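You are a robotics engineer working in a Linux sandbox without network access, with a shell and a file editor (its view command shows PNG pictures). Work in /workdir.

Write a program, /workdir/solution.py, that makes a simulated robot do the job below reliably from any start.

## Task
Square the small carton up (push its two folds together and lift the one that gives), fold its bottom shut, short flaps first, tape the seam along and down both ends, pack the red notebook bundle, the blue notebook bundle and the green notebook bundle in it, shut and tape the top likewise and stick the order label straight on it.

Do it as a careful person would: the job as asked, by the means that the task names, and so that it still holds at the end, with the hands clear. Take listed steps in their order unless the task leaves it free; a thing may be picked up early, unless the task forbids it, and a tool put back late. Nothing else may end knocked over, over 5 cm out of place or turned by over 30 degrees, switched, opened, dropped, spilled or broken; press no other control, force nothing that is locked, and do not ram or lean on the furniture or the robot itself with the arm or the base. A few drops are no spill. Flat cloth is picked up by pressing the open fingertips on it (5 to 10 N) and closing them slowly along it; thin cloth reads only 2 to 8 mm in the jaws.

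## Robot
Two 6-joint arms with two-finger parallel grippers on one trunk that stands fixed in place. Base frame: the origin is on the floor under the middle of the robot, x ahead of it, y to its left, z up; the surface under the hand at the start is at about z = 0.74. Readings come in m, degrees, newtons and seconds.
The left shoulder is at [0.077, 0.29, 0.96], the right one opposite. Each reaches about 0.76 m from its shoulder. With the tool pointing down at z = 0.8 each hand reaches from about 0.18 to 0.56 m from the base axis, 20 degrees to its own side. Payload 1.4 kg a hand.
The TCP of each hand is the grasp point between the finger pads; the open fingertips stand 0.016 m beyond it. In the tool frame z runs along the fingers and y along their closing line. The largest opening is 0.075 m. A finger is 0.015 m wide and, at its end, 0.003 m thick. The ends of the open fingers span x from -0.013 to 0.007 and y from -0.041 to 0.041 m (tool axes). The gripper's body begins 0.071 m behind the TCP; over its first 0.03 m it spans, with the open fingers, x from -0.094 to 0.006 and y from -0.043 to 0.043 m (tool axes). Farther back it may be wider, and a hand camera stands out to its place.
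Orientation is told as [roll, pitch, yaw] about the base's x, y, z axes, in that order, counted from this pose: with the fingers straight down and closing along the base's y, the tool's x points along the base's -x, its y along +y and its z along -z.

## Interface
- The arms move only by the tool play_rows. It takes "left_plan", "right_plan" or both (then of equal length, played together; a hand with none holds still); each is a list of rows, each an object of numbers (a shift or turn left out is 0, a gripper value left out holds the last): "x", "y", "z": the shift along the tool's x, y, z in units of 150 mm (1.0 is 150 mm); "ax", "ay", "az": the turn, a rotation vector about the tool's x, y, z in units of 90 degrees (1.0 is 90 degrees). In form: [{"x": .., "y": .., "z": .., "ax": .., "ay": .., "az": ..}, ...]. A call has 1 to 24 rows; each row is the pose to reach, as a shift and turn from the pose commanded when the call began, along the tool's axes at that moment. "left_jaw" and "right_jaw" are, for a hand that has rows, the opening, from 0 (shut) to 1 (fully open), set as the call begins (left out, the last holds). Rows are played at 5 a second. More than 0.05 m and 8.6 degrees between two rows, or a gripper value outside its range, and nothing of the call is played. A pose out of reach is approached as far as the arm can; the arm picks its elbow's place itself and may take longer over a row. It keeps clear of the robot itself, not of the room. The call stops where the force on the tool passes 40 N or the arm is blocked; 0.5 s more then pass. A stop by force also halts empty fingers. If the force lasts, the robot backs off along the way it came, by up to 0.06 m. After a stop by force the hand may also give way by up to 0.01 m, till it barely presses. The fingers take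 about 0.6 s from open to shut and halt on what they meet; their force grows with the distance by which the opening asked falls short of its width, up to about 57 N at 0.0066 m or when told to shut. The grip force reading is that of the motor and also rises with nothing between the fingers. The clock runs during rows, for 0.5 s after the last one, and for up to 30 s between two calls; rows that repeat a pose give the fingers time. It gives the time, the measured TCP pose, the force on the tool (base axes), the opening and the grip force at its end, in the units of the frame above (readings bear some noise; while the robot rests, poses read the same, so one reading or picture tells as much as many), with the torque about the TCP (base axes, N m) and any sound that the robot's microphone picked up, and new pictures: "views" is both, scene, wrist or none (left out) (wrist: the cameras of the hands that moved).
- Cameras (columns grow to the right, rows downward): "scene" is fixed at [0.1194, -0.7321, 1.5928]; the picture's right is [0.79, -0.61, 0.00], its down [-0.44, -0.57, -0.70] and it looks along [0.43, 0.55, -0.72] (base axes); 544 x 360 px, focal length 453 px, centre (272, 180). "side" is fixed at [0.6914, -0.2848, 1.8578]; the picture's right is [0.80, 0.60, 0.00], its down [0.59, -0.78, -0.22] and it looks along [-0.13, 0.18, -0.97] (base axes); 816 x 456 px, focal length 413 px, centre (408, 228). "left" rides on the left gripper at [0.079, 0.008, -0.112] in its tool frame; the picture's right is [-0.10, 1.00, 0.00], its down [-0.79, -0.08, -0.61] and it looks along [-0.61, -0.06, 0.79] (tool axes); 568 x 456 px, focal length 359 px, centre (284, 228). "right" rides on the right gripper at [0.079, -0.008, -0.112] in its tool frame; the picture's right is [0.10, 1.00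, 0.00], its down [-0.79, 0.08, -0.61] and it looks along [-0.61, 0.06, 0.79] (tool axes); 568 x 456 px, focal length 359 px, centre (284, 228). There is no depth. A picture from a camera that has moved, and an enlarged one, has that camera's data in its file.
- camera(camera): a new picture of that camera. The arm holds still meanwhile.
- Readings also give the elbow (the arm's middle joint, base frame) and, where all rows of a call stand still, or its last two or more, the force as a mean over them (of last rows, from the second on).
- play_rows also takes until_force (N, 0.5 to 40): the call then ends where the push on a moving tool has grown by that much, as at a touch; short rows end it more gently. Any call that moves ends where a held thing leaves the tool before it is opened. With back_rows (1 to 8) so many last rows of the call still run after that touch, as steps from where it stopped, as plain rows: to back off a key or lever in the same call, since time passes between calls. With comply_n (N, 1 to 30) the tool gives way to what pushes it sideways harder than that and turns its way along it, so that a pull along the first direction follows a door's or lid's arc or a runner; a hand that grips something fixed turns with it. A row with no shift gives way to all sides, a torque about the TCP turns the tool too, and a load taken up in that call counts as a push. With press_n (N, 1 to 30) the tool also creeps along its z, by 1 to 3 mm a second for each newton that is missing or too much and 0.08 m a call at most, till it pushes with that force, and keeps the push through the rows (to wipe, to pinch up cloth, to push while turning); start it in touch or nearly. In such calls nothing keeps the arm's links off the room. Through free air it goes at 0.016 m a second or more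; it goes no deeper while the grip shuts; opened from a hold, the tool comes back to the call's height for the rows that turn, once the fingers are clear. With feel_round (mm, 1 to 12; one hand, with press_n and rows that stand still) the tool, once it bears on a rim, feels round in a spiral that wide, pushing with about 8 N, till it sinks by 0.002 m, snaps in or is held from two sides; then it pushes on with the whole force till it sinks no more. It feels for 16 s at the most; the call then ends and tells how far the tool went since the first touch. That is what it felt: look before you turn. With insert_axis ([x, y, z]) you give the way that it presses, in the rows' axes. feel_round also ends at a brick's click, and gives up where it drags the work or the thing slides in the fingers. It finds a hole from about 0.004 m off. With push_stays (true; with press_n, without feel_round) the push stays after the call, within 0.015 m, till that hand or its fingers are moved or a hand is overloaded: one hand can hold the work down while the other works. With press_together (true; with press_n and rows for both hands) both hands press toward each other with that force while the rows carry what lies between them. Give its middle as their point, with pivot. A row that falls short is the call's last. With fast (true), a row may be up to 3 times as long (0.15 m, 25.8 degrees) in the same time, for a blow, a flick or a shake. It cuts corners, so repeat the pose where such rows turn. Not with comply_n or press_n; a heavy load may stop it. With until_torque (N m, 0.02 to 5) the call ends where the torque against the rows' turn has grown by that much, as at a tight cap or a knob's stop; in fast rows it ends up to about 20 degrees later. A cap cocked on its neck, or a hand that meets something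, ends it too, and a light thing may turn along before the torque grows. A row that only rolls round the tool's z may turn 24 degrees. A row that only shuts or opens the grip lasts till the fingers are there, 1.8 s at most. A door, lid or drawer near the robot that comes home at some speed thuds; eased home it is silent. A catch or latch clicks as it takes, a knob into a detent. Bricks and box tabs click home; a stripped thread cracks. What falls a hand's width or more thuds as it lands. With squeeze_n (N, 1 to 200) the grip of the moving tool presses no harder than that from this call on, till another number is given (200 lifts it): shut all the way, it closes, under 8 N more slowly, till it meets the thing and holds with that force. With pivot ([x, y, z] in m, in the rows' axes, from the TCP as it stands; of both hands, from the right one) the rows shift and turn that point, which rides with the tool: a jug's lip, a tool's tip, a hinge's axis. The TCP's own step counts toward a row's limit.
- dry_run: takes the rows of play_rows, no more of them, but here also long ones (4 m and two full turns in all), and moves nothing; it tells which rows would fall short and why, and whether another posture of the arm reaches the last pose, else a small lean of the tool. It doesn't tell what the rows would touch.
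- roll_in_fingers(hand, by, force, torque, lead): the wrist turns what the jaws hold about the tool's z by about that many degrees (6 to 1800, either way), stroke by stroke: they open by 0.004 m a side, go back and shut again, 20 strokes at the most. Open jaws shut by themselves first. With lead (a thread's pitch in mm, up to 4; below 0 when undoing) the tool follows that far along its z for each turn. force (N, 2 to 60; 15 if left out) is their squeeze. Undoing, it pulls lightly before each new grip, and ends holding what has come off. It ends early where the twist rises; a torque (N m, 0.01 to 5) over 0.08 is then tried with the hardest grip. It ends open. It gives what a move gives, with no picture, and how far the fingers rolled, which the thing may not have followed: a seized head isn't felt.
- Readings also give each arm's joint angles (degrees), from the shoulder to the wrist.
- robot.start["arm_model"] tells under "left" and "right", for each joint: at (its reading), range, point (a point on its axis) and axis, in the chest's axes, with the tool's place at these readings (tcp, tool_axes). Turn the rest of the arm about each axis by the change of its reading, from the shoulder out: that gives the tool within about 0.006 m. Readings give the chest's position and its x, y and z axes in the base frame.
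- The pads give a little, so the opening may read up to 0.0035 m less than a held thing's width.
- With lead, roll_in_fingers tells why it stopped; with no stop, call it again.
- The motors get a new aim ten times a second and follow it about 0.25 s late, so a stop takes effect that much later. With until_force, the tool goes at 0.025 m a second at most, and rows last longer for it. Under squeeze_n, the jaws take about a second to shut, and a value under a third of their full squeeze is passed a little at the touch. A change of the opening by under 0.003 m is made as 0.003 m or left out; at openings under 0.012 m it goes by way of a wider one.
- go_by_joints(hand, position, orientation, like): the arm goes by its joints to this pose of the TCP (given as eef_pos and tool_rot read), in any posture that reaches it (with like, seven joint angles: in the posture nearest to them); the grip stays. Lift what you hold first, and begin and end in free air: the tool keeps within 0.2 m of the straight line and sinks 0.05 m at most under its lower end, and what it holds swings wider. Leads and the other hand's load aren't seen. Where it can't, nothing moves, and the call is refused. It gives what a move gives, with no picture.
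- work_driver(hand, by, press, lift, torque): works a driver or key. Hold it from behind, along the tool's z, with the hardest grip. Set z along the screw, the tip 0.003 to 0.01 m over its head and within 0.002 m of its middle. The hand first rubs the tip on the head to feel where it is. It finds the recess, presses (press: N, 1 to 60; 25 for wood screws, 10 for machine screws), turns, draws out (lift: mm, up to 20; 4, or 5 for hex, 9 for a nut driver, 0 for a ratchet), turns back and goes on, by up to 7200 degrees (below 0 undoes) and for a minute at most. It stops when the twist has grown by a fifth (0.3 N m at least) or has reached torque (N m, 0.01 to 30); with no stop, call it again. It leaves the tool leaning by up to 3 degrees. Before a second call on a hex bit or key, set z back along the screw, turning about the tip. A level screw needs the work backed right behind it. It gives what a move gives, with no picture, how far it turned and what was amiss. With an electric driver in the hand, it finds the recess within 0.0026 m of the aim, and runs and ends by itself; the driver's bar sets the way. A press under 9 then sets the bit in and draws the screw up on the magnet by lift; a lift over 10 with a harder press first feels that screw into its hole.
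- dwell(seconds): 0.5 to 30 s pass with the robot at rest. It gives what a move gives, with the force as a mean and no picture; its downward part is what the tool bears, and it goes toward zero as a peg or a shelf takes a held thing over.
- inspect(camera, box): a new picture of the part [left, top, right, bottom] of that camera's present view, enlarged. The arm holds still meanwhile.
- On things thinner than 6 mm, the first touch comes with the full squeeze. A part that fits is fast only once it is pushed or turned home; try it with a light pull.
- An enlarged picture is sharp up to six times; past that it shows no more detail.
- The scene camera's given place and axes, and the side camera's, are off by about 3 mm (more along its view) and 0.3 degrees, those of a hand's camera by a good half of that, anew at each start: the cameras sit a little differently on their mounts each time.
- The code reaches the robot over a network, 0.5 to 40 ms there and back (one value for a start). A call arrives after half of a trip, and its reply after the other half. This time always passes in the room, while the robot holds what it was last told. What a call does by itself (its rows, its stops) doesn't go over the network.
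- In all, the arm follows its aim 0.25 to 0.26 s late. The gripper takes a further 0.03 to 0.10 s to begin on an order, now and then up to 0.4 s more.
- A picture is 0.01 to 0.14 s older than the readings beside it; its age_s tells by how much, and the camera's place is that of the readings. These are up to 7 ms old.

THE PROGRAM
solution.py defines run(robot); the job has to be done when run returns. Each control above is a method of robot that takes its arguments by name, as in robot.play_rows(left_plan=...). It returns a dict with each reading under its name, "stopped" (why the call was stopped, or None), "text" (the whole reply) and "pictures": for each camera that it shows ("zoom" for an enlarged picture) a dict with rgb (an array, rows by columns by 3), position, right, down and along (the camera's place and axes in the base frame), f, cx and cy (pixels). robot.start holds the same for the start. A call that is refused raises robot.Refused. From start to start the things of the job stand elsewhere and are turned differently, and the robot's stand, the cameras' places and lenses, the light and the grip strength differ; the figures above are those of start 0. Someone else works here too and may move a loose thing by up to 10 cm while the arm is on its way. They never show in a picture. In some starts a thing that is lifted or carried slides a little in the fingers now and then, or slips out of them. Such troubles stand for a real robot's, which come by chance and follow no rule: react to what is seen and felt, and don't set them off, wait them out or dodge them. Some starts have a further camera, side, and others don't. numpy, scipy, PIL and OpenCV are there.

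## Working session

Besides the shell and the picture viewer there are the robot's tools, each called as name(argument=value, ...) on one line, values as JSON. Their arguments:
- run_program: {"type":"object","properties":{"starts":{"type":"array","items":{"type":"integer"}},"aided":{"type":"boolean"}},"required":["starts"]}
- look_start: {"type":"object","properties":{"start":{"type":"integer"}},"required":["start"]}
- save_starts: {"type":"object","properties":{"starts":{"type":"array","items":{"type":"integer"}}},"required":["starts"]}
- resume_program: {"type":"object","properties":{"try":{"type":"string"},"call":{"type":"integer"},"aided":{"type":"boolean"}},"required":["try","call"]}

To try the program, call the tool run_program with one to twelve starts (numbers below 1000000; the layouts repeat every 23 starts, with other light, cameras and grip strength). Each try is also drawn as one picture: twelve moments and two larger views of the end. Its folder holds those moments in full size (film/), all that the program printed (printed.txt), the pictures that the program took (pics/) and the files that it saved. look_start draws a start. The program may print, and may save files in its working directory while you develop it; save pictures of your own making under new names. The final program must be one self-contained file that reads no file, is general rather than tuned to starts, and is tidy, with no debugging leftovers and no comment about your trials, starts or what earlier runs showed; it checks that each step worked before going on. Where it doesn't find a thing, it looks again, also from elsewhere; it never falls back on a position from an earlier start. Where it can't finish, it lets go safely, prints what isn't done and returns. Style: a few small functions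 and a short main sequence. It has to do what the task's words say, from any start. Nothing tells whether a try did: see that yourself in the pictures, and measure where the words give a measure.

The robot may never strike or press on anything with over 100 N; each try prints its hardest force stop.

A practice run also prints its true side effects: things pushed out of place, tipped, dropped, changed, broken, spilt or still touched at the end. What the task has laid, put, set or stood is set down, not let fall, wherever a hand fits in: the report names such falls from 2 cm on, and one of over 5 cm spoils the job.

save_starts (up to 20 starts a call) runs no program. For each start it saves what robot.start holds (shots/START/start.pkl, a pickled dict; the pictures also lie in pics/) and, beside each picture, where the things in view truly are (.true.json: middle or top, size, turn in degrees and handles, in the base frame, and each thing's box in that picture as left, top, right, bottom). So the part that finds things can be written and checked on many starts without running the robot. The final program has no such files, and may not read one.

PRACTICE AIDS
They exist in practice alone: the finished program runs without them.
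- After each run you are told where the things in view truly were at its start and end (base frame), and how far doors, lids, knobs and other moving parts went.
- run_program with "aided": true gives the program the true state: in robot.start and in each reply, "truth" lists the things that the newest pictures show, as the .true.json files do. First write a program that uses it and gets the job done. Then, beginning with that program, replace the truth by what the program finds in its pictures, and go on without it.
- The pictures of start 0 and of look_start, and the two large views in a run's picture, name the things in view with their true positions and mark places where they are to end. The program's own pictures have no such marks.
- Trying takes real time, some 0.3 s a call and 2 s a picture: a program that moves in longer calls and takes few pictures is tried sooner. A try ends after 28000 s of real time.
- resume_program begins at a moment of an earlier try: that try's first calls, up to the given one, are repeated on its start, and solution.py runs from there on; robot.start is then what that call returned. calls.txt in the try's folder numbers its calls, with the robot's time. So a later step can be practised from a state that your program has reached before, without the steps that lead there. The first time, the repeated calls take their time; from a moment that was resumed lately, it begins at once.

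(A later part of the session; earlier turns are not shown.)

```bash
cd /workdir && wc -l src/*.py dev/*.py && cat src/1_core.py
```

```text
  332 src/1_core.py
   52 src/2_shapes.py
  207 src/3_vision.py
  159 src/4_find.py
  115 src/5_stage.py
  167 src/6_carton.py
   10 dev/b.py
  228 dev/base.py
   40 dev/cal.py
   29 dev/cal2.py
   19 dev/ed.py
   42 dev/fake.py
   66 dev/fake2.py
   66 dev/harness.py
   23 dev/lib.py
   22 dev/long.py
   18 dev/long2.py
   18 dev/mk.py
   31 dev/off.py
   20 dev/reb.py
   12 dev/short.py
   26 dev/sq.py
    8 dev/stage.py
   23 dev/stubs.py
   15 dev/tapehead.py
   15 dev/turn.py
 1763 total
"""Makes up a small carton, packs three notebook bundles in it, tapes it shut and labels it.

Lengths are in metres, angles in degrees and forces in newtons.
"""
from collections import namedtuple
from itertools import product

import cv2
import numpy as np
from scipy import ndimage
from scipy.optimize import least_squares
from scipy.spatial.transform import Rotation

X, Y, Z = np.eye(3)
ZERO = np.zeros(3)
SIDE = {"left": 1, "right": -1}
TABLE = 0.74
FINGERTIP = 0.014 * Z
WIDE = 0.075


class Failed(Exception):
    """A step did not work."""


# ---------------------------------------------------------------- geometry

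def sin(angle):
    return np.sin(np.radians(angle))


def cos(angle):
    return np.cos(np.radians(angle))


def norm(v):
    return np.linalg.norm(v, axis=-1)


def unit(v):
    return np.asarray(v, float) / norm(v)


def heading(v):
    return np.degrees(np.arctan2(v[1], v[0]))


def wrap(angle, period=360):
    return (angle + period / 2) % period - period / 2


def rot(axis, angle):
    return cv2.Rodrigues(np.radians(angle) * axis)[0]


def rotvec(R):
    return Rotation.from_matrix(R).as_rotvec(degrees=True)


def axes(z, x):
    """Axes with the given z, and x as near to the given one as can be."""
    y = unit(np.cross(z, x))
    return np.column_stack([np.cross(y, unit(z)), y, unit(z)])


def pointing(roll=0.0, pitch=0.0, yaw=0.0):
    """The axes of a tool that is turned from straight down about x, then y, then z."""
    return rot(Z, yaw) @ rot(Y, pitch) @ rot(X, roll) @ np.diag([-1.0, 1.0, -1.0])


class Pose(namedtuple("Pose", "p R push", defaults=(np.eye(3), ZERO))):
    """A place and its axes; as a hand's aim, also the force that the hand is to exert there."""

    def __matmul__(self, other):
        return Pose(self.at(other.p), self.R @ other.R, self.R @ other.push)

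    def at(self, points):
        return self.p + np.asarray(points) @ self.R.T

    def local(self, points):
        return (np.asarray(points) - self.p) @ self.R

    def inverse(self):
        return Pose(self.local(ZERO), self.R.T)

    def shifted(self, by):
        return self._replace(p=self.p + np.asarray(by))

    def pushing(self, force):
        return self._replace(push=np.asarray(force, float))

    def toward(self, other, t):
        return Pose(self.p + t * (other.p - self.p), self.R @ rot(rotvec(self.R.T @ other.R), t),
                    self.push + t * (other.push - self.push))

    def steps_to(self, other, length, angle):
        return max(norm(other.p - self.p) / length, norm(rotvec(self.R.T @ other.R)) / angle)

    @property
    def yaw(self):
        return heading(self.R[:, 0])


def on_table(x, y, yaw, height=0.0):
    return Pose(np.array([x, y, TABLE + height]), rot(Z, yaw))


def block(*spans):
    """The corners of a block that spans these x, y and z."""
    return np.array(list(product(*spans)), float)


def outline(corners):
    """The corners of a piece, and points on the lines between them."""
    return (corners[:, None] + 2 * corners).reshape(-1, 3) / 3


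def outside(points, corners):
    """How far points lie outside a block (below zero inside it)."""
    over = np.maximum(corners.min(0) - points, points - corners.max(0))
    return norm(np.maximum(over, 0)) + np.minimum(over.max(-1), 0)


# ---------------------------------------------------------------- arms

class Arm:
    """One arm: its kinematics, the errors of its joints and what it has last been told.

    Aims are those of its working point: the fingertip, or a point of the thing that it holds.
    """
    STIFFNESS = np.radians([50, 70, 70, 12, 9, 9])
    FRICTION_LAG = np.array([0.35, 0.55, 0.52, 0.65, 0.47, 0.37])
    PLAY = np.array([0.08, 0.08, 0.08, 0.2, 0.3, 0.3])
    JOINTS = [0, 1, 3, 4, 5, 6]
    STRAIGHT_ELBOW = 21
    USUAL = np.array([21, 36, 99, 45, 90, 21])

    def __init__(self, name, start):
        model, chest = start["arm_model"][name], np.array(start["chest position"])
        self.name = name
        self.rest, self.limits, points, hinges = (np.array(model[key], float)[self.JOINTS]
                                                  for key in ("at", "range", "point", "axis"))
        self.limits[2, 0] = self.STRAIGHT_ELBOW
        self.points, self.hinges = points + chest, hinges / norm(hinges)[:, None]
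        self.rest_tool = Pose(model["tcp"] + chest, axes(model["tool_axes"][2], model["tool_axes"][0]))
        self.error, self.shift, self.camera_shift, self.lag = np.zeros(6), ZERO, ZERO, np.zeros(6)
        self.point, self.weight, self.weight_at, self.aim = FINGERTIP, 0.0, ZERO, self.rest_tool
        self.read(start)
        self.rebase()

    def chain(self, q):
        """The tool's pose, and each joint's point and axis, at these joint angles."""
        link, points, hinges = Pose(self.shift), [], []
        for point, hinge, angle in zip(self.points, self.hinges, q - self.rest):
            points.append(link.at(point))
            hinges.append(link.R @ hinge)
            turn = link.R @ rot(hinge, angle)
            link = Pose(points[-1] - turn @ point, turn)
        return link @ self.rest_tool, np.array(points), np.array(hinges)

    def tool(self, q):
        return self.chain(q)[0]

    def working(self, q):
        return self.tool(q) @ Pose(self.point)

    def solve(self, aim, q, point=None, margin=3.0):
        """Joint angles near q that reach the aim; at a joint's limit its place counts before its axes."""
        low, high = self.limits.T + self.error + [[margin], [-margin]]
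        weight = 0.2
        for _ in range(50):
            if np.any((q <= low) | (q >= high)):
                weight = 0.03
            tool, points, hinges = self.chain(q)
            place = tool.at(self.point if point is None else point)
            miss = np.r_[aim.p - place, weight * np.radians(rotvec(aim.R @ tool.R.T))]
            jacobian = np.vstack([np.cross(hinges, place - points).T, weight * hinges.T])
            for _ in range(3):
                step = np.degrees(np.linalg.solve(jacobian.T @ jacobian + 3e-4 * np.eye(6), jacobian.T @ miss))
                jacobian[:, ((q <= low) & (step < 0)) | ((q >= high) & (step > 0))] = 0
            if abs(step).max() < 0.02:
                break
            q = np.clip(q + step * min(1, 12 / abs(step).max()), low, high)
        return q

    def posture(self, aim):
        """Joint angles for an aim, wherever the arm is now."""
        base = heading(aim.p - self.points[0]) * self.hinges[0, 2]
        tries = [self.solve(aim, np.array([base, 20, 95, 30, 90, roll])) for roll in (0, -80, 80)]
        return min(tries, key=lambda q: round(self.working(q).steps_to(aim, 0.002, 2)))

    def strain(self, aim):
        """How far an aim is out of reach, in millimetres or degrees."""
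        return self.working(self.posture(aim)).steps_to(aim, 0.001, 1)

    def read(self, reply):
        self.reading = Pose(np.array(reply[self.name + "_eef_pos"]), pointing(*reply[self.name + "_tool_rot"]))
        self.motors = np.array(reply[self.name + "_joint angles"])[self.JOINTS]
        self.q = self.motors + self.error + self.flex(self.motors, self.aim.push)
        self.width = reply[self.name + "_width"]
        self.force = np.array(reply[self.name + "_force"])

    def rebase(self):
        """After a stop, the robot counts rows from about where the hand is."""
        self.told, self.aim_q, self.aim = self.reading.shifted(self.shift), self.q, self.now
        self.told_q, self.trim, self.adrift = self.motors, np.zeros(6), True

    def anchor(self):
        """After a move through free air, what the hand is off its aim shows where rows truly count from."""
        self.told, self.adrift = self.tool(self.q) @ self.tool(self.aim_q).inverse() @ self.told, False

    def correct(self, error, miss, camera_shift):
        """Takes on the errors of the joints, of the tool's place over the table and of the camera's mount."""
        self.q, self.aim_q = self.q + error - self.error, self.aim_q + error - self.error
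        self.shift = miss + self.tool(self.USUAL).p - self.tool(self.USUAL + error + self.flex(self.USUAL, ZERO)).p
        self.error, self.camera_shift = error, camera_shift
        self.told, self.aim = self.tool(self.told_q), self.working(self.aim_q)

    @property
    def now(self):
        return self.working(self.q)

    def carry(self, point=FINGERTIP, weight=0.0, weight_at=ZERO):
        """Says what the hand holds, in the tool's axes; without arguments, nothing."""
        self.point, self.weight, self.weight_at, self.trim = point, weight, weight_at, np.zeros(6)
        self.aim = self.working(self.aim_q)

    def lead(self, q, push, own_weight=0.0):
        """How far ahead of q the soft joints have to be told, to bear their load and to push."""
        tool, points, hinges = self.chain(q)
        loads = ((self.point, push), (self.weight_at, self.weight * Z), ((-0.03, 0, -0.1), own_weight * Z))
        return sum(np.cross(hinges, tool.at(at) - points) @ force for at, force in loads) / self.STIFFNESS

    def flex(self, q, push):
        """How far the gears give beyond what the motors read, by bending and by their play."""
        lead = self.lead(q, push, own_weight=7.0)
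        return -0.05 * lead - self.PLAY * np.tanh(3 * lead * self.STIFFNESS)

    def orders(self, aims):
        """For each aim: itself, its joint angles, the lag by friction and the joint angles to ask for."""
        q, lag = self.aim_q, self.lag
        for aim in aims:
            before, q = q, self.solve(aim, q)
            if self.working(q).steps_to(aim, 0.008, 45) > 1:
                raise Failed(f"the {self.name} hand cannot reach {aim.p.round(2)}")
            lag = np.clip(lag + 4 * (q - before), -self.FRICTION_LAG, self.FRICTION_LAG)
            asked = q - self.error - self.flex(q, aim.push) + lag + self.trim + self.lead(q, aim.push)
            yield aim, q, lag, np.clip(asked, self.limits[:, 0] + 1.5, self.limits[:, 1] - 1.5)

    def row(self, asked):
        change = self.told.inverse() @ self.tool(asked)
        values = np.r_[change.p / 0.15, rotvec(change.R) / 90]
        return dict(zip(("x", "y", "z", "ax", "ay", "az"), values.tolist()))


class Hands:
    """Moves the two arms."""

    def __init__(self, robot):
        self.robot = robot
        self.left, self.right = Arm("left", robot.start), Arm("right", robot.start)
        self.heard = ""

    def __getitem__(self, name):
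        return getattr(self, name)

    def go(self, left=None, right=None, step=0.03, wait=0, left_jaw=None, right_jaw=None, **options):
        """Moves through an aim or a list of aims a hand; jaws are openings. False if it was stopped."""
        ways = {arm: [arm.aim] + ([way] if isinstance(way, Pose) else list(way))
                for arm, way in ((self.left, left), (self.right, right)) if way is not None}
        aims = {arm: [] for arm in ways}
        for k in range(1, min(map(len, ways.values()))):
            count = int(max(max(way[k - 1].steps_to(way[k], step, 7), norm(way[k].push - way[k - 1].push) / 2.5)
                            for way in ways.values()) * 0.999) + 1
            for arm, way in ways.items():
                aims[arm] += [way[k - 1].toward(way[k], (i + 1) / count) for i in range(count)]
        jaws = {"left_jaw": left_jaw, "right_jaw": right_jaw}
        options.update({key: float(width / WIDE) for key, width in jaws.items() if width is not None})
        orders = self.subdivide({arm: list(arm.orders(way + way[-1:] * wait)) for arm, way in aims.items()})
        return all(self.play({arm: rows[first:first + 24] for arm, rows in orders.items()}, options)
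                   for first in range(0, min(map(len, orders.values())), 24))

    @staticmethod
    def subdivide(orders):
        """Puts in more rows where the step between two is longer than the robot takes."""
        rows, last = {arm: [] for arm in orders}, {arm: arm.told_q for arm in orders}
        for together in zip(*orders.values()):
            count = int(max(arm.tool(last[arm]).steps_to(arm.tool(order[3]), 0.044, 7.7)
                            for arm, order in zip(orders, together))) + 1
            for arm, order in zip(orders, together):
                rows[arm] += [(*order[:3], q) for q in np.linspace(last[arm], order[3], count + 1)[1:]]
                last[arm] = order[3]
        return rows

    def play(self, orders, options):
        plans = {arm.name + "_plan": [arm.row(order[3]) for order in rows] for arm, rows in orders.items()}
        reply = self.robot.play_rows(**plans, **options)
        self.heard += reply.get("heard") or ""
        for arm, rows in orders.items():
            arm.aim, arm.aim_q, arm.lag, arm.told_q = rows[-1]
            arm.told = arm.tool(arm.told_q)
        cut_short = reply["stopped"] or "out of reach" in reply["text"]
        for arm in (self.left, self.right):
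            arm.read(reply)
            if cut_short:
                arm.rebase()
        return not cut_short

    def both(self, pairs, **options):
        return self.go(*zip(*pairs), **options)

    def swing(self, name, aim, **options):
        """Goes to an aim through free air, each joint turning evenly."""
        arm = self[name]
        goal = arm.posture(aim)
        way = np.linspace(arm.aim_q, goal, int(abs(goal - arm.aim_q).max() / 5) + 2)[1:]
        arm.trim = np.zeros(6)
        if self.go(**{name: [arm.working(q) for q in way]}, **{"step": 0.04, **options}) and arm.adrift and len(way) > 2:
            arm.anchor()

    def grip(self, name, width, **options):
        """Sets the jaws where the hand is, and tells the opening that they come to."""
        self.go(**{name: self[name].aim, name + "_jaw": width}, wait=3, **options)
        return self[name].width

    def settle(self, name):
        """In free air, takes out what the hand is still off its aim."""
        arm = self[name]
        for _ in range(3):
            if arm.now.steps_to(arm.working(arm.aim_q), 0.0015, 1.0) > 1:
                arm.trim = arm.trim + np.clip(0.8 * (arm.aim_q - arm.q), -3, 3)
                self.go(**{name: arm.aim})
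```

```bash
cd /workdir && cat src/2_shapes.py src/3_vision.py
```

```text
# ---------------------------------------------------------------- shapes

FLAT_CARTON = [block((-0.1335, 0.1335), (-0.028, 0.188), (0, 0.0035)), block((-0.056, 0.056), (-0.1915, 0.1915), (0.002, 0.007)),
               block((-0.1335, 0.1335), (-0.188, 0.028), (0.006, 0.012)), block((-0.130, 0.130), (-0.188, 0.188), (0.003, 0.009))]
HALF_WIDTH, HALF_LENGTH, HALF_HEIGHT, FLAP = 0.0835, 0.1135, 0.056, 0.08
ROBOT_STAND = block((-0.06, 0.18), (-0.42, 0.42), (0.82, 0.893))
BUNDLE_HEIGHT, LABEL_HEIGHT, GUN_HEIGHT = 0.093, 0.075, 0.029
BUNDLE = block((-0.0635, 0.0635), (-0.022, 0.022), (-BUNDLE_HEIGHT, 0))
LABEL = block((-0.057, 0.057), (-0.038, 0.038), (0,))
FEEDER = block((-0.057, 0.086), (-0.06, 0.06), (-0.075, 0))
GUN_HANDLE = block((-0.29, -0.163), (0.0335, 0.0535), (-0.016, 0.016))
GUN_HUB, GUN_MIDDLE = np.array([-0.103, 0.063, 0]), np.array([-0.125, 0.05, 0])
GUN_ROLL = GUN_HUB + [(0.054 * cos(a), 0.054 * sin(a), z) for a in range(0, 360, 20) for z in (-0.024, 0.024)]
GUN_NOSE = block((-0.06, 0.013), (-0.013, 0.035), (-0.029, 0.029))


def carton_plates(skew, upper, lower):
    """Walls and flaps about the carton's middle: x across it, y along the seam.

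    upper: how far the front, left, back and right flaps are folded in; lower: those beneath.
    """
    posts = np.array([(a * HALF_WIDTH * cos(skew), b * HALF_LENGTH + a * HALF_WIDTH * sin(skew), 0)
                      for a, b in ((-1, -1), (-1, 1), (1, 1), (1, -1), (-1, -1))])
    plates = []
    for k, angle in enumerate(upper):
        edge = posts[k:k + 2]
        along = unit(edge[1] - edge[0])
        plates.append(np.vstack([edge + HALF_HEIGHT * Z, edge - HALF_HEIGHT * Z]))
        for up, fold in ((Z, angle), (-Z, lower)):
            hinge = edge + np.outer([0.005, -0.005], along) + up * (HALF_HEIGHT - 0.004 * (k % 2))
            plates.append(np.vstack([hinge, hinge + FLAP * (cos(fold) * up + sin(fold) * np.cross(along, Z))]))
    return plates


def hand_parts(width):
    """The fingers, body and camera of a hand as convex pieces, in the tool's axes."""
    finger = np.vstack([block((-0.005, 0.005), (0, 0.003), (0.016,)), block((-0.02,), (0, 0.007), (-0.006,)),
                        block((-0.094, 0.007), (-0.002, 0.023), (-0.055, -0.071))]) + width / 2 * Y
    return [finger, finger * [1, -1, 1], block((-0.094, 0.006), (-0.046, 0.046), (-0.065, -0.105)),
            block((-0.076, -0.012), (-0.032, 0.032), (-0.105, -0.16)),
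            block((0, 0.07), (-0.012, 0.012), (-0.118, -0.132)), block((0.066, 0.107), (-0.024, 0.024), (-0.103, -0.145))]


def arm_parts(arm, q, width):
    """The hand and the links of an arm as convex pieces, from the fingers to the shoulder."""
    tool, joints, hinges = arm.chain(q)
    links = [Pose(joints[k], axes(joints[k + 1] - joints[k], hinges[k])).at(
        block((-half, half), (-half, half), (-half, norm(joints[k + 1] - joints[k]) + half)))
        for k, half in ((4, 0.036), (3, 0.036), (2, 0.046), (1, 0.046))]
    return [tool.at(part) for part in hand_parts(width)] + links


# ---------------------------------------------------------------- vision

Colour = namedtuple("Colour", "hue spread strength")
CARD, TAPE, GUN = Colour(55, 22, 0.15), Colour(55, 22, 0.47), Colour(32, 41, 0.42)
BUNDLE_COLOURS = {"red": Colour(-26, 14, 0.45), "blue": Colour(-114, 22, 0.33), "green": Colour(155, 25, 0.3)}


class View:
    """A picture: its camera, its lightness and tint, and where the robot is not in the way."""

    def __init__(self, picture, pose):
        self.pose, self.f, self.centre = pose, picture["f"], np.array([picture["cx"], picture["cy"]]) - 0.5
        logs = np.log(cv2.GaussianBlur(np.float32(picture["rgb"]), (0, 0), 0.9) + 4)
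        self.light = logs.mean(2)
        self.tint = logs[..., 0] - logs[..., 1] + 1j * (logs[..., 1] - logs[..., 2])
        self.clear = np.ones(self.light.shape, bool)

    def pixels(self, points):
        local = self.pose.local(points)
        return self.centre + self.f * local[..., :2] / np.maximum(local[..., 2:], 0.01)

    def rays(self, pixels):
        """Directions of pixels, in the camera's axes."""
        return np.c_[(pixels - self.centre) / self.f, np.ones(len(pixels))]

    def ground(self, pixels, height):
        """Where the rays of pixels come to that height over the table."""
        rays = self.rays(pixels) @ self.pose.R.T
        return self.pose.p + rays * (TABLE + height - self.pose.p[2]) / np.minimum(rays[:, 2:], -0.01)

    def sample(self, image, points):
        """An image's values at points in the room; not a number where they cannot be seen."""
        where = np.moveaxis(self.pixels(points)[..., ::-1], -1, 0)
        return ndimage.map_coordinates(np.where(self.clear, image, np.nan), where, order=1, cval=np.nan)

    def covered(self, parts):
        mask = np.zeros(self.light.shape, np.uint8)
        for part in parts:
            cv2.fillConvexPoly(mask, cv2.convexHull(np.int32(16 * self.pixels(part))), 1, shift=4)
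        return mask

    def shows(self, colour):
        return (abs(self.tint) > colour.strength) & (abs(wrap(np.angle(self.tint, True) - colour.hue)) < colour.spread)

    def cast(self):
        """The tint that light grey things have in this camera."""
        tints, cast = self.tint[(self.light > np.median(self.light)) & (self.light < 5.42)], 0.11 + 0.06j
        for spread in (0.16, 0.1, 0.05):
            cast = tints[abs(tints - cast) < spread].mean()
        return cast


class Eyes:
    """Takes views with the cameras."""

    def __init__(self, robot, hands):
        self.robot, self.hands = robot, hands
        self.fixed = {name: picture for name, picture in robot.start["pictures"].items() if name not in SIDE}
        self.turn = {name: np.eye(3) for name in self.fixed}
        self.cast = {name: View(picture, None).cast() for name, picture in robot.start["pictures"].items()}

    def view(self, name, picture):
        pose = Pose(np.array(picture["position"]), axes(picture["along"], picture["right"]))
        view = View(picture, pose)
        view.camera = name
        view.tint -= self.cast[name]
        if name in self.fixed:
            view.mount = pose
        else:
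            arm = self.hands[name]
            view.mount = arm.reading.inverse() @ pose
            view.q = arm.q - arm.error
        self.place(view)
        parts = [part for arm in (self.hands.left, self.hands.right)
                 for part in arm_parts(arm, arm.q, arm.width)[:4 if arm.name == name else None]]
        ahead = [part for part in parts if view.pose.local(part)[:, 2].max() > 0.02]
        view.clear = cv2.dilate(view.covered(ahead), np.ones((19, 19))) == 0
        return view

    def place(self, view):
        """Works out where a view's camera truly was."""
        if view.camera in self.fixed:
            view.pose = Pose(view.mount.p, self.turn[view.camera] @ view.mount.R)
        else:
            arm = self.hands[view.camera]
            view.pose = arm.tool(view.q + arm.error) @ view.mount.shifted(arm.camera_shift)

    def take(self, name):
        return self.view(name, self.robot.camera(camera=name)["pictures"][name])

    def enlarged(self, target, radius):
        """What the fixed cameras see round a point."""
        views = []
        for name, picture in self.fixed.items():
            whole = self.view(name, picture)
            middle, half = whole.pixels(target), whole.f * radius / norm(target - whole.pose.p)
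            box = np.clip([middle - half, middle + half], 0, whole.light.shape[::-1]).astype(int)
            if (box[1] - box[0]).min() > max(half, 20):
                views.append(self.view(name, self.robot.inspect(camera=name, box=box.ravel().tolist())["pictures"]["zoom"]))
        return views

    def look(self, name, place, target, roll=0):
        """Takes a hand's camera to a place, turned to a target, and gives its view."""
        self.hands.swing(name, watching(self.hands[name], place, target, roll), **{name + "_jaw": 0})
        return self.take(name)


def watching(arm, place, target, roll=0):
    """The aim at which the camera, at about that place, sees the target clear of the fingers."""
    line = unit(np.subtract(target, place))
    R = rot(line, roll) @ axes(line, arm.points[0] - target - 0.5 * Z) @ rot(Y, 24)
    return Pose(place + R @ [-0.079, 0, 0.126], R)


def climb(score, guesses, steps):
    """The best of the guesses, improved by ever smaller steps, and its score."""
    guesses, moves = np.array(guesses, float), np.diag(steps)[np.nonzero(steps)]
    moves = np.vstack([0 * moves[:1], moves, -moves])
    best, size = guesses[np.argmax(score(guesses))], 1.0
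    while size > 0.03:
        scores = score(best + size * moves)
        best = best + size * moves[np.argmax(scores)]
        size /= 1 if np.argmax(scores) else 2
    return best, scores.max()


def fit_shape(views, masks, shape, guesses, steps):
    """The values with which the pieces shape(*values) cover the masks best, and how well they do (0 to 1)."""
    votes = [np.float32((2.0 * mask - 1) * view.clear) for view, mask in zip(views, masks)]

    def agreement(values):
        parts = shape(*values)
        return sum(vote[view.covered(parts).view(bool)].sum() for view, vote in zip(views, votes))

    best = climb(lambda guesses: np.array([agreement(values) for values in guesses]), guesses, steps)[0]
    shared = either = 0
    for view, mask in zip(views, masks):
        inside = view.covered(shape(*best))
        near = cv2.dilate(inside, np.ones((41, 41)))
        shared += np.sum(view.clear & mask & (inside > 0))
        either += np.sum(view.clear & (mask & (near > 0) | (inside > 0)))
    return best, shared / (either + 100)


def across_rim(corners, widths):
    """Pairs of points inside and outside the rim of a level rectangle."""
    middle, half = corners.mean(0), np.ptp(corners, axis=0) / 2
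    return np.array([[middle + half * (out + t * np.cross(Z, out)) + side * width * out for side in (-1, 1)]
                     for out in (X, Y, -X, -Y) for t in np.linspace(-0.8, 0.8, 6) for width in widths])


def contrast(view, image, pairs, places, height):
    """At each place (x, y, yaw), how well the first of each pair of points outshines the second (-1 to 1)."""
    flat = np.multiply.outer(np.exp(1j * np.radians(places[:, 2])), pairs @ [1, 1j, 0]) + (places @ [1, 1j, 0])[:, None, None]
    values = view.sample(image, np.stack([flat.real, flat.imag, np.full(flat.shape, TABLE + height)], -1))
    return np.nan_to_num(np.tanh(3 * (values[..., 0] - values[..., 1]))).mean(1)


def blobs(view, mask, height):
    """The middles of a mask's patches, if they lie at that height and within reach."""
    stats, middles = cv2.connectedComponentsWithStats(np.uint8(ndimage.binary_erosion(mask & view.clear)))[2:]
    places = view.ground(middles[1:][stats[1:, 4] > 12], height)
    return places[(norm(places[:, :2]) < 1.05) & (places[:, 0] > 0.2), :2]


def card_outline(view):
    """Rays to where the largest piece of card in a view meets the bare table."""
    pieces = ndimage.label(ndimage.binary_closing(view.shows(CARD) & ~view.shows(TAPE), iterations=3))[0]
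    card = pieces == 1 + np.argmax(np.bincount(pieces.ravel(), minlength=2)[1:])
    if card.sum() < 2000:
        return np.zeros((0, 3))
    table = (abs(view.tint) < 0.11) & (view.light > np.median(view.light[card]) - 0.25)
    other = ndimage.binary_opening(~card & ~table, iterations=3) | ~view.clear
    edge = card & ~ndimage.binary_erosion(card) & ndimage.binary_dilation(table, iterations=4)
    edge &= ~ndimage.binary_dilation(other, iterations=7, border_value=1)
    return view.rays(np.argwhere(edge)[::5, ::-1])


def calibrate(eyes, views, flat):
    """Finds the errors of the joints and cameras by which all views of the flat carton agree."""
    outlines = [card_outline(view) for view in views]
    spread = np.r_[0.1, 0.1, 30, np.tile([1.2, 0.7, 0.7, 2.2, 2.2, 2.5] + [0.004] * 3 + [0.0015] * 3, 2), [0.3] * 3 * len(eyes.fixed)]

    def misses(scaled):
        values = scaled * spread
        for arm, own in zip((eyes.hands.left, eyes.hands.right), values[3:27].reshape(2, 12)):
            arm.correct(own[:6], own[6:9], own[9:])
        eyes.turn = {name: rot(turn, 1) for name, turn in zip(eyes.fixed, values[27:].reshape(-1, 3))}
        found = []
        for view, rays in zip(views, outlines):
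            eyes.place(view)
            camera = on_table(*flat + values[:3]).inverse() @ view.pose
            rays = rays @ camera.R.T
            off = [(abs(camera.p + rays * (z - camera.p[2]) / rays[:, 2:] - plate.mean(0)) - np.ptp(plate, axis=0) / 2)[:, :2].max(1)
                   for plate in FLAT_CARTON for z in plate[:2, 2]]
            found.append(np.min(off, 0) * 900 * abs(rays[:, 2]) / norm(rays))
        return np.concatenate(found)

    scaled = np.zeros(len(spread))
    for softness in (12, 4, 1.5):
        def residuals(scaled):
            miss = misses(scaled)
            return np.r_[0.2 * miss / (1 + (miss / softness) ** 2) ** 0.4, scaled]
        scaled = least_squares(residuals, scaled, max_nfev=12).x
    return flat + (scaled * spread)[:3], np.median(abs(misses(scaled)))
```

```bash
cd /workdir && cat src/4_find.py src/5_stage.py
```

```text
# ---------------------------------------------------------------- finding things

SURE = 0.75


class Job:
    """The robot, and what is known of the table and the things on it."""

    def __init__(self, robot):
        self.hands = Hands(robot)
        self.eyes = Eyes(robot, self.hands)
        self.flat = self.carton = self.gun = self.gun_home = self.label = None
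        self.bundles, self.skew = {}, 0.0
        self.near_edge = self.left_edge = None


def from_shoulder(arm, target, turn, reach, height):
    """A place at that reach from the shoulder and height over the table, turned aside from the way to the target."""
    way = heading(target - arm.points[0]) + turn
    return np.array([*arm.points[0][:2], TABLE]) + [reach * cos(way), reach * sin(way), height]


def look_down(job, name, target, turn=0, height=0.40):
    """A hand's view of a place on the table, from as steeply above as the arm can."""
    arm = job.hands[name]
    reach = np.clip(norm((target - arm.points[0])[:2]) - 0.17, 0.14, 0.34)
    return job.eyes.look(name, from_shoulder(arm, target, turn, reach, height), target)


def fit_flat(views):
    guesses = block(np.arange(0.3, 0.71, 0.05), np.arange(-0.5, 0.11, 0.05), range(-60, 61, 20))
    return fit_shape(views, [view.shows(CARD) & ~view.shows(TAPE) for view in views],
                     lambda *place: [on_table(*place).at(FLAT_CARTON[-1])], guesses, (0.02, 0.02, 8))


def fit_bundle(view, colour):
    """A bundle, by the coloured patch on its band and the gaps between its notebooks; and how sure that is."""
    hue = BUNDLE_COLOURS[colour]
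    strength = (view.tint * np.exp(-1j * np.radians(hue.hue))).real
    patch = across_rim(block((0.0062, 0.0168), (-0.0165, 0.0165), (0,)), (0.001, 0.0025))
    gaps = np.array([[(x, y + beside, 0), (x, y, 0)] for x in np.outer((-1, 1), np.arange(0.026, 0.06, 0.003)).ravel()
                     for y in (-0.009, 0.009) for beside in (-0.009, 0.009)])
    band = np.array([[(end * (0.021 - by), y, 0), (end * (0.021 + by), y, 0)]
                     for end in (-1, 1) for y in (-0.009, 0.009) for by in (0.0015, 0.004)])
    guesses = [(x - 0.0115 * cos(yaw), y - 0.0115 * sin(yaw), yaw)
               for x, y in blobs(view, view.shows(hue), BUNDLE_HEIGHT) for yaw in range(0, 360, 6)]

    def score(places):
        return sum(share * contrast(view, image, pairs, places, BUNDLE_HEIGHT)
                   for share, image, pairs in ((0.5, strength, patch), (0.3, view.light, gaps), (0.2, view.light, band)))

    return climb(score, guesses or [ZERO], (0.002, 0.002, 2))


def fit_label(view):
    """The label, as a light oblong on its dark feeder; and how sure that is."""
    rim = across_rim(LABEL, (0.001, 0.003, 0.007))
    rim = rim[rim[:, 0, 0] > -0.02]
    guesses = block(np.arange(0.35, 0.9, 0.008), np.arange(-0.3, 0.45, 0.008), range(-60, 61, 8))
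    guesses = guesses[np.argsort(contrast(view, view.light, rim[2::3], guesses, LABEL_HEIGHT))[-300:]]
    return climb(lambda places: contrast(view, view.light, rim, places, LABEL_HEIGHT), guesses, (0.003, 0.003, 3))


def fit_gun(view):
    """The tape gun, by its handle and its roll; and how sure that is."""
    def gun(*hub):
        return on_table(*hub, GUN_HEIGHT) @ Pose(-GUN_HUB)

    mask = view.shows(GUN)
    guesses = [(x, y, yaw) for x, y in blobs(view, ndimage.binary_erosion(mask, iterations=16), GUN_HEIGHT)
               for yaw in range(-120, 121, 15)]
    hub, sureness = fit_shape([view], [mask], lambda *hub: [gun(*hub).at(GUN_HANDLE), gun(*hub).at(GUN_ROLL)],
                              guesses or [ZERO], (0.008, 0.008, 4))
    return np.r_[gun(*hub).p[:2], hub[2]], sureness


def seek(job, name, fit, guess, height, what, middle=ZERO):
    """Looks where a thing should be, and round about, till a view that is turned to it shows it well."""
    target, seen = np.array([*guess[:2], TABLE + height]), None
    round_about = [target + 0.12 * rot(Z, angle) @ X for angle in (180, 0, 90, -90)]
    for turn in (0, 0, 15, -15, 0, 20, -20, 0):
        place, sureness = fit(look_down(job, name, target, turn))
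        thing = on_table(*place, height)
        if sureness > SURE:
            seen = thing
            if norm(thing.at(middle) - target) < 0.06:
                break
        moved = sureness > 0.6 and norm(thing.at(middle) - target) > 0.03
        target = thing.at(middle) if moved else round_about.pop(0) if round_about else target
    if seen is None:
        raise Failed(f"the {what} is not to be seen")
    return seen


def find_gun(job, guess):
    job.gun = seek(job, "right", fit_gun, guess, GUN_HEIGHT, "tape gun", GUN_MIDDLE)
    return job.gun


def find_label(job, guess):
    job.label = seek(job, "left", fit_label, guess, LABEL_HEIGHT, "order label")
    return job.label


def find_bundle(job, colour, guess):
    job.bundles[colour] = seek(job, "left", lambda view: fit_bundle(view, colour), guess, BUNDLE_HEIGHT, colour + " bundle")
    return job.bundles[colour]


def table_edge(views, normal, places, stretch):
    """The table's edge, as the longest straight change of colour square to that direction."""
    line = TABLE * Z + places[:, None, None] * normal + stretch[:, None] * (X + Y - normal)
    changes = []
    for view in views:
        images = (np.where(ndimage.binary_dilation(view.shows(CARD)), np.nan, view.light), view.light, view.tint.real, view.tint.imag)
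        inner, outer = (np.array([view.sample(image, line + side * 0.004 * (X - Y)) for image in images]) for side in (1, -1))
        changes.append(np.tanh(8 * abs(inner - outer)[1:].sum(0)) + 0 * inner[0])
    changes = np.hstack(changes)
    score = np.nansum(changes, 1) / (np.isfinite(changes).sum(1) + 30)
    return places[np.argmax(score)]


def circle_views(job, name, target):
    """Views of a target with the arm's joints in many different places."""
    stations = ((0, 0.20, 0.42, 0), (14, 0.30, 0.33, 60), (-18, 0.22, 0.44, 75), (-35, 0.33, 0.30, 20), (-30, 0.18, 0.30, -30),
                (-20, 0.32, 0.41, -70), (10, 0.17, 0.33, -75), (16, 0.28, 0.28, -25), (-5, 0.15, 0.27, 35), (-38, 0.26, 0.46, 0))
    return [job.eyes.look(name, from_shoulder(job.hands[name], target, -SIDE[name] * turn, reach, height), target, SIDE[name] * roll)
            for turn, reach, height, roll in stations]


def survey(job):
    """Finds the errors of the arms and cameras, the edges of the table and all the things on it."""
    eyes = job.eyes
    flat, sureness = fit_flat([eyes.view(name, picture) for name, picture in eyes.robot.start["pictures"].items()])
    middle = on_table(*flat).p
    rest(job, "left")
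    views = circle_views(job, "right", middle)
    rest(job, "right")
    views += eyes.enlarged(middle, 0.25) + circle_views(job, "left", middle)
    flat, miss = calibrate(eyes, views, flat)
    job.flat = on_table(*flat)
    views += [look_down(job, "left", np.array([x, y, TABLE + BUNDLE_HEIGHT]))
              for x, y in ((0.36, 0.02), (0.56, 0.05), (0.52, 0.27), (0.36, 0.27))]
    job.near_edge = table_edge(views, X, np.arange(0.19, 0.45, 0.002), np.arange(-0.6, 0.3, 0.01))
    job.left_edge = table_edge(views, Y, np.arange(0.24, 0.6, 0.002), np.arange(0.3, 0.8, 0.01))
    for colour in BUNDLE_COLOURS:
        place, sureness = max((fit_bundle(view, colour) for view in views[-4:]), key=lambda found: found[1])
        job.bundles[colour] = on_table(*place, BUNDLE_HEIGHT) if sureness > SURE else find_bundle(job, colour, place)
    place, sureness = max(map(fit_label, views[-4:]), key=lambda found: found[1])
    job.label = on_table(*place, LABEL_HEIGHT) if sureness > SURE else find_label(job, place)
    rest(job, "left")
    job.gun_home = find_gun(job, job.flat.p + [0.06, -0.38, 0])


def rest(job, name):
    """Takes a hand up and aside."""
    job.hands.swing(name, Pose(np.array([0.33, 0.22 if name == "left" else -0.45, 1.03]), pointing(0, -20)))


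# ---------------------------------------------------------------- picking and placing

WORK_ROOM = 0.11


def clearance(job, points, ignore=None):
    """How far points keep from the robot's stand and from the things beside the carton."""
    things = [(Pose(ZERO), ROBOT_STAND), (job.label, FEEDER), (job.gun, GUN_HANDLE), (job.gun, GUN_ROLL)]
    things += [(place, BUNDLE) for colour, place in job.bundles.items() if colour != ignore]
    return min(outside(place.local(points), corners).min() for place, corners in things)


def awkwardness(job, name, aim):
    """How far an aim is out of reach or too near to things, in millimetres or degrees."""
    arm = job.hands[name]
    points = np.vstack([outline(part) for part in arm_parts(arm, arm.posture(aim), 0)[:-2]])
    return int(arm.strain(aim) + 1000 * max(0, 0.02 - clearance(job, points)))


def pick(job, name, aim, width, opening):
    """Comes down on a thing and grips it. False, with the hand up again, if nothing that wide is in the jaws."""
    hands, above = job.hands, aim.shifted(0.12 * Z)
    hands.swing(name, above, **{name + "_jaw": opening})
    for height in (0.05, 0):
        hands.go(**{name: aim.shifted(height * Z)})
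        hands.settle(name)
    if abs(hands.grip(name, 0) - width) < 0.006:
        return True
    hands.grip(name, opening)
    hands.go(**{name: above})
    return False


def set_down(job, name, aim, opening):
    """Lowers what a hand holds till it stands, and lets go of it."""
    hands = job.hands
    hands.go(**{name: aim.shifted(0.012 * Z)})
    hands.settle(name)
    hands[name].carry()
    hands.go(**{name: aim.shifted(-0.002 * Z)}, step=0.005, wait=1)
    hands.grip(name, opening)
    hands.go(**{name: aim.shifted(0.12 * Z)})


def gun_grip(back=0.195, lean=20, turn=0):
    """The fingertips' aim on the gun's handle, that far back from its roller."""
    return Pose(np.array([-back, 0.0435, 0]), pointing(0, -lean) @ rot(Z, turn)) @ Pose(FINGERTIP + 0.003 * Z)


def take_gun(job, grip):
    """Lifts the gun off the table."""
    arm = job.hands.right
    for _ in range(3):
        gun = find_gun(job, job.gun.at(GUN_MIDDLE))
        if pick(job, "right", gun @ grip, 0.021, WIDE):
            arm.carry(weight=4.0, weight_at=FINGERTIP + grip.local(GUN_MIDDLE))
            return job.hands.go(right=arm.aim.shifted(0.035 * Z))
    raise Failed("the tape gun could not be gripped")


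def move_gun(job, goal):
    grip = min((gun_grip(*way) for way in ((0.195, 20), (0.195, 35), (0.22, 38), (0.25, 38))),
               key=lambda grip: max(8, *(job.hands.right.strain(gun @ grip) for gun in (job.gun, goal))))
    take_gun(job, grip)
    job.hands.go(right=(goal @ grip).shifted(0.035 * Z))
    set_down(job, "right", goal @ grip, WIDE)
    job.gun = goal


def gun_stand(job):
    """Where the gun is out of the way and can be gripped the way round that taping needs."""
    handle = np.array([max(0.28, job.near_edge - 0.04), -0.69, 0])
    yaw = heading(handle - job.hands.right.points[0]) + 78
    return on_table(*handle[:2], yaw, GUN_HEIGHT) @ Pose(-GUN_HANDLE.mean(0))


def bundle_grip(bundle, lean=10):
    return bundle @ Pose(np.array([-0.012, 0, -0.010]), pointing(0, -lean)) @ Pose(FINGERTIP)


def take_bundle(job, colour):
    """Grips a bundle across its top, the way round that suits the arm."""
    arm = job.hands.left
    for _ in range(3):
        bundle = find_bundle(job, colour, job.bundles[colour].p)
        aim = min((bundle_grip(bundle @ Pose(ZERO, rot(Z, turn))) for turn in (0, 180)),
                  key=lambda aim: arm.strain(aim) + 0.02 * abs(arm.posture(aim)[5]))
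        if pick(job, "left", aim, 0.0435, 0.07):
            return arm.carry(weight=3.5, weight_at=0.035 * Z)
    raise Failed(f"the {colour} bundle could not be gripped")


def free_place(job, colour):
    """A place for a bundle that is out of the way and easy to reach."""
    def crowding(place):
        points, reach = place.at(outline(BUNDLE)), norm((place.p - job.hands.left.points[0])[:2])
        margins = (points[:, 0].min() - job.near_edge + 0.03, min(job.left_edge + 0.02, 0.44) - points[:, 1].max(),
                   points[:, 1].min() - WORK_ROOM + 0.02, 0.5 - reach, reach - 0.24, clearance(job, points, colour) - 0.015)
        return np.exp(-100 * np.array(margins)).sum()

    places = block(np.arange(0.3, 0.56, 0.015), np.arange(0.13, 0.4, 0.015), (0, -45, -85))
    return min((on_table(*place, BUNDLE_HEIGHT) for place in places), key=crowding)


def make_room(job):
    """Stands the bundles clear of where the carton is made up."""
    for colour in sorted(job.bundles, key=lambda colour: -job.bundles[colour].p[1]):
        if job.bundles[colour].at(BUNDLE)[:, 1].min() < WORK_ROOM:
            take_bundle(job, colour)
            job.bundles[colour] = free_place(job, colour)
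            aim = bundle_grip(job.bundles[colour])
            job.hands.go(left=[job.hands.left.aim.shifted(0.12 * Z), aim.shifted(0.12 * Z)])
            set_down(job, "left", aim, 0.07)
```

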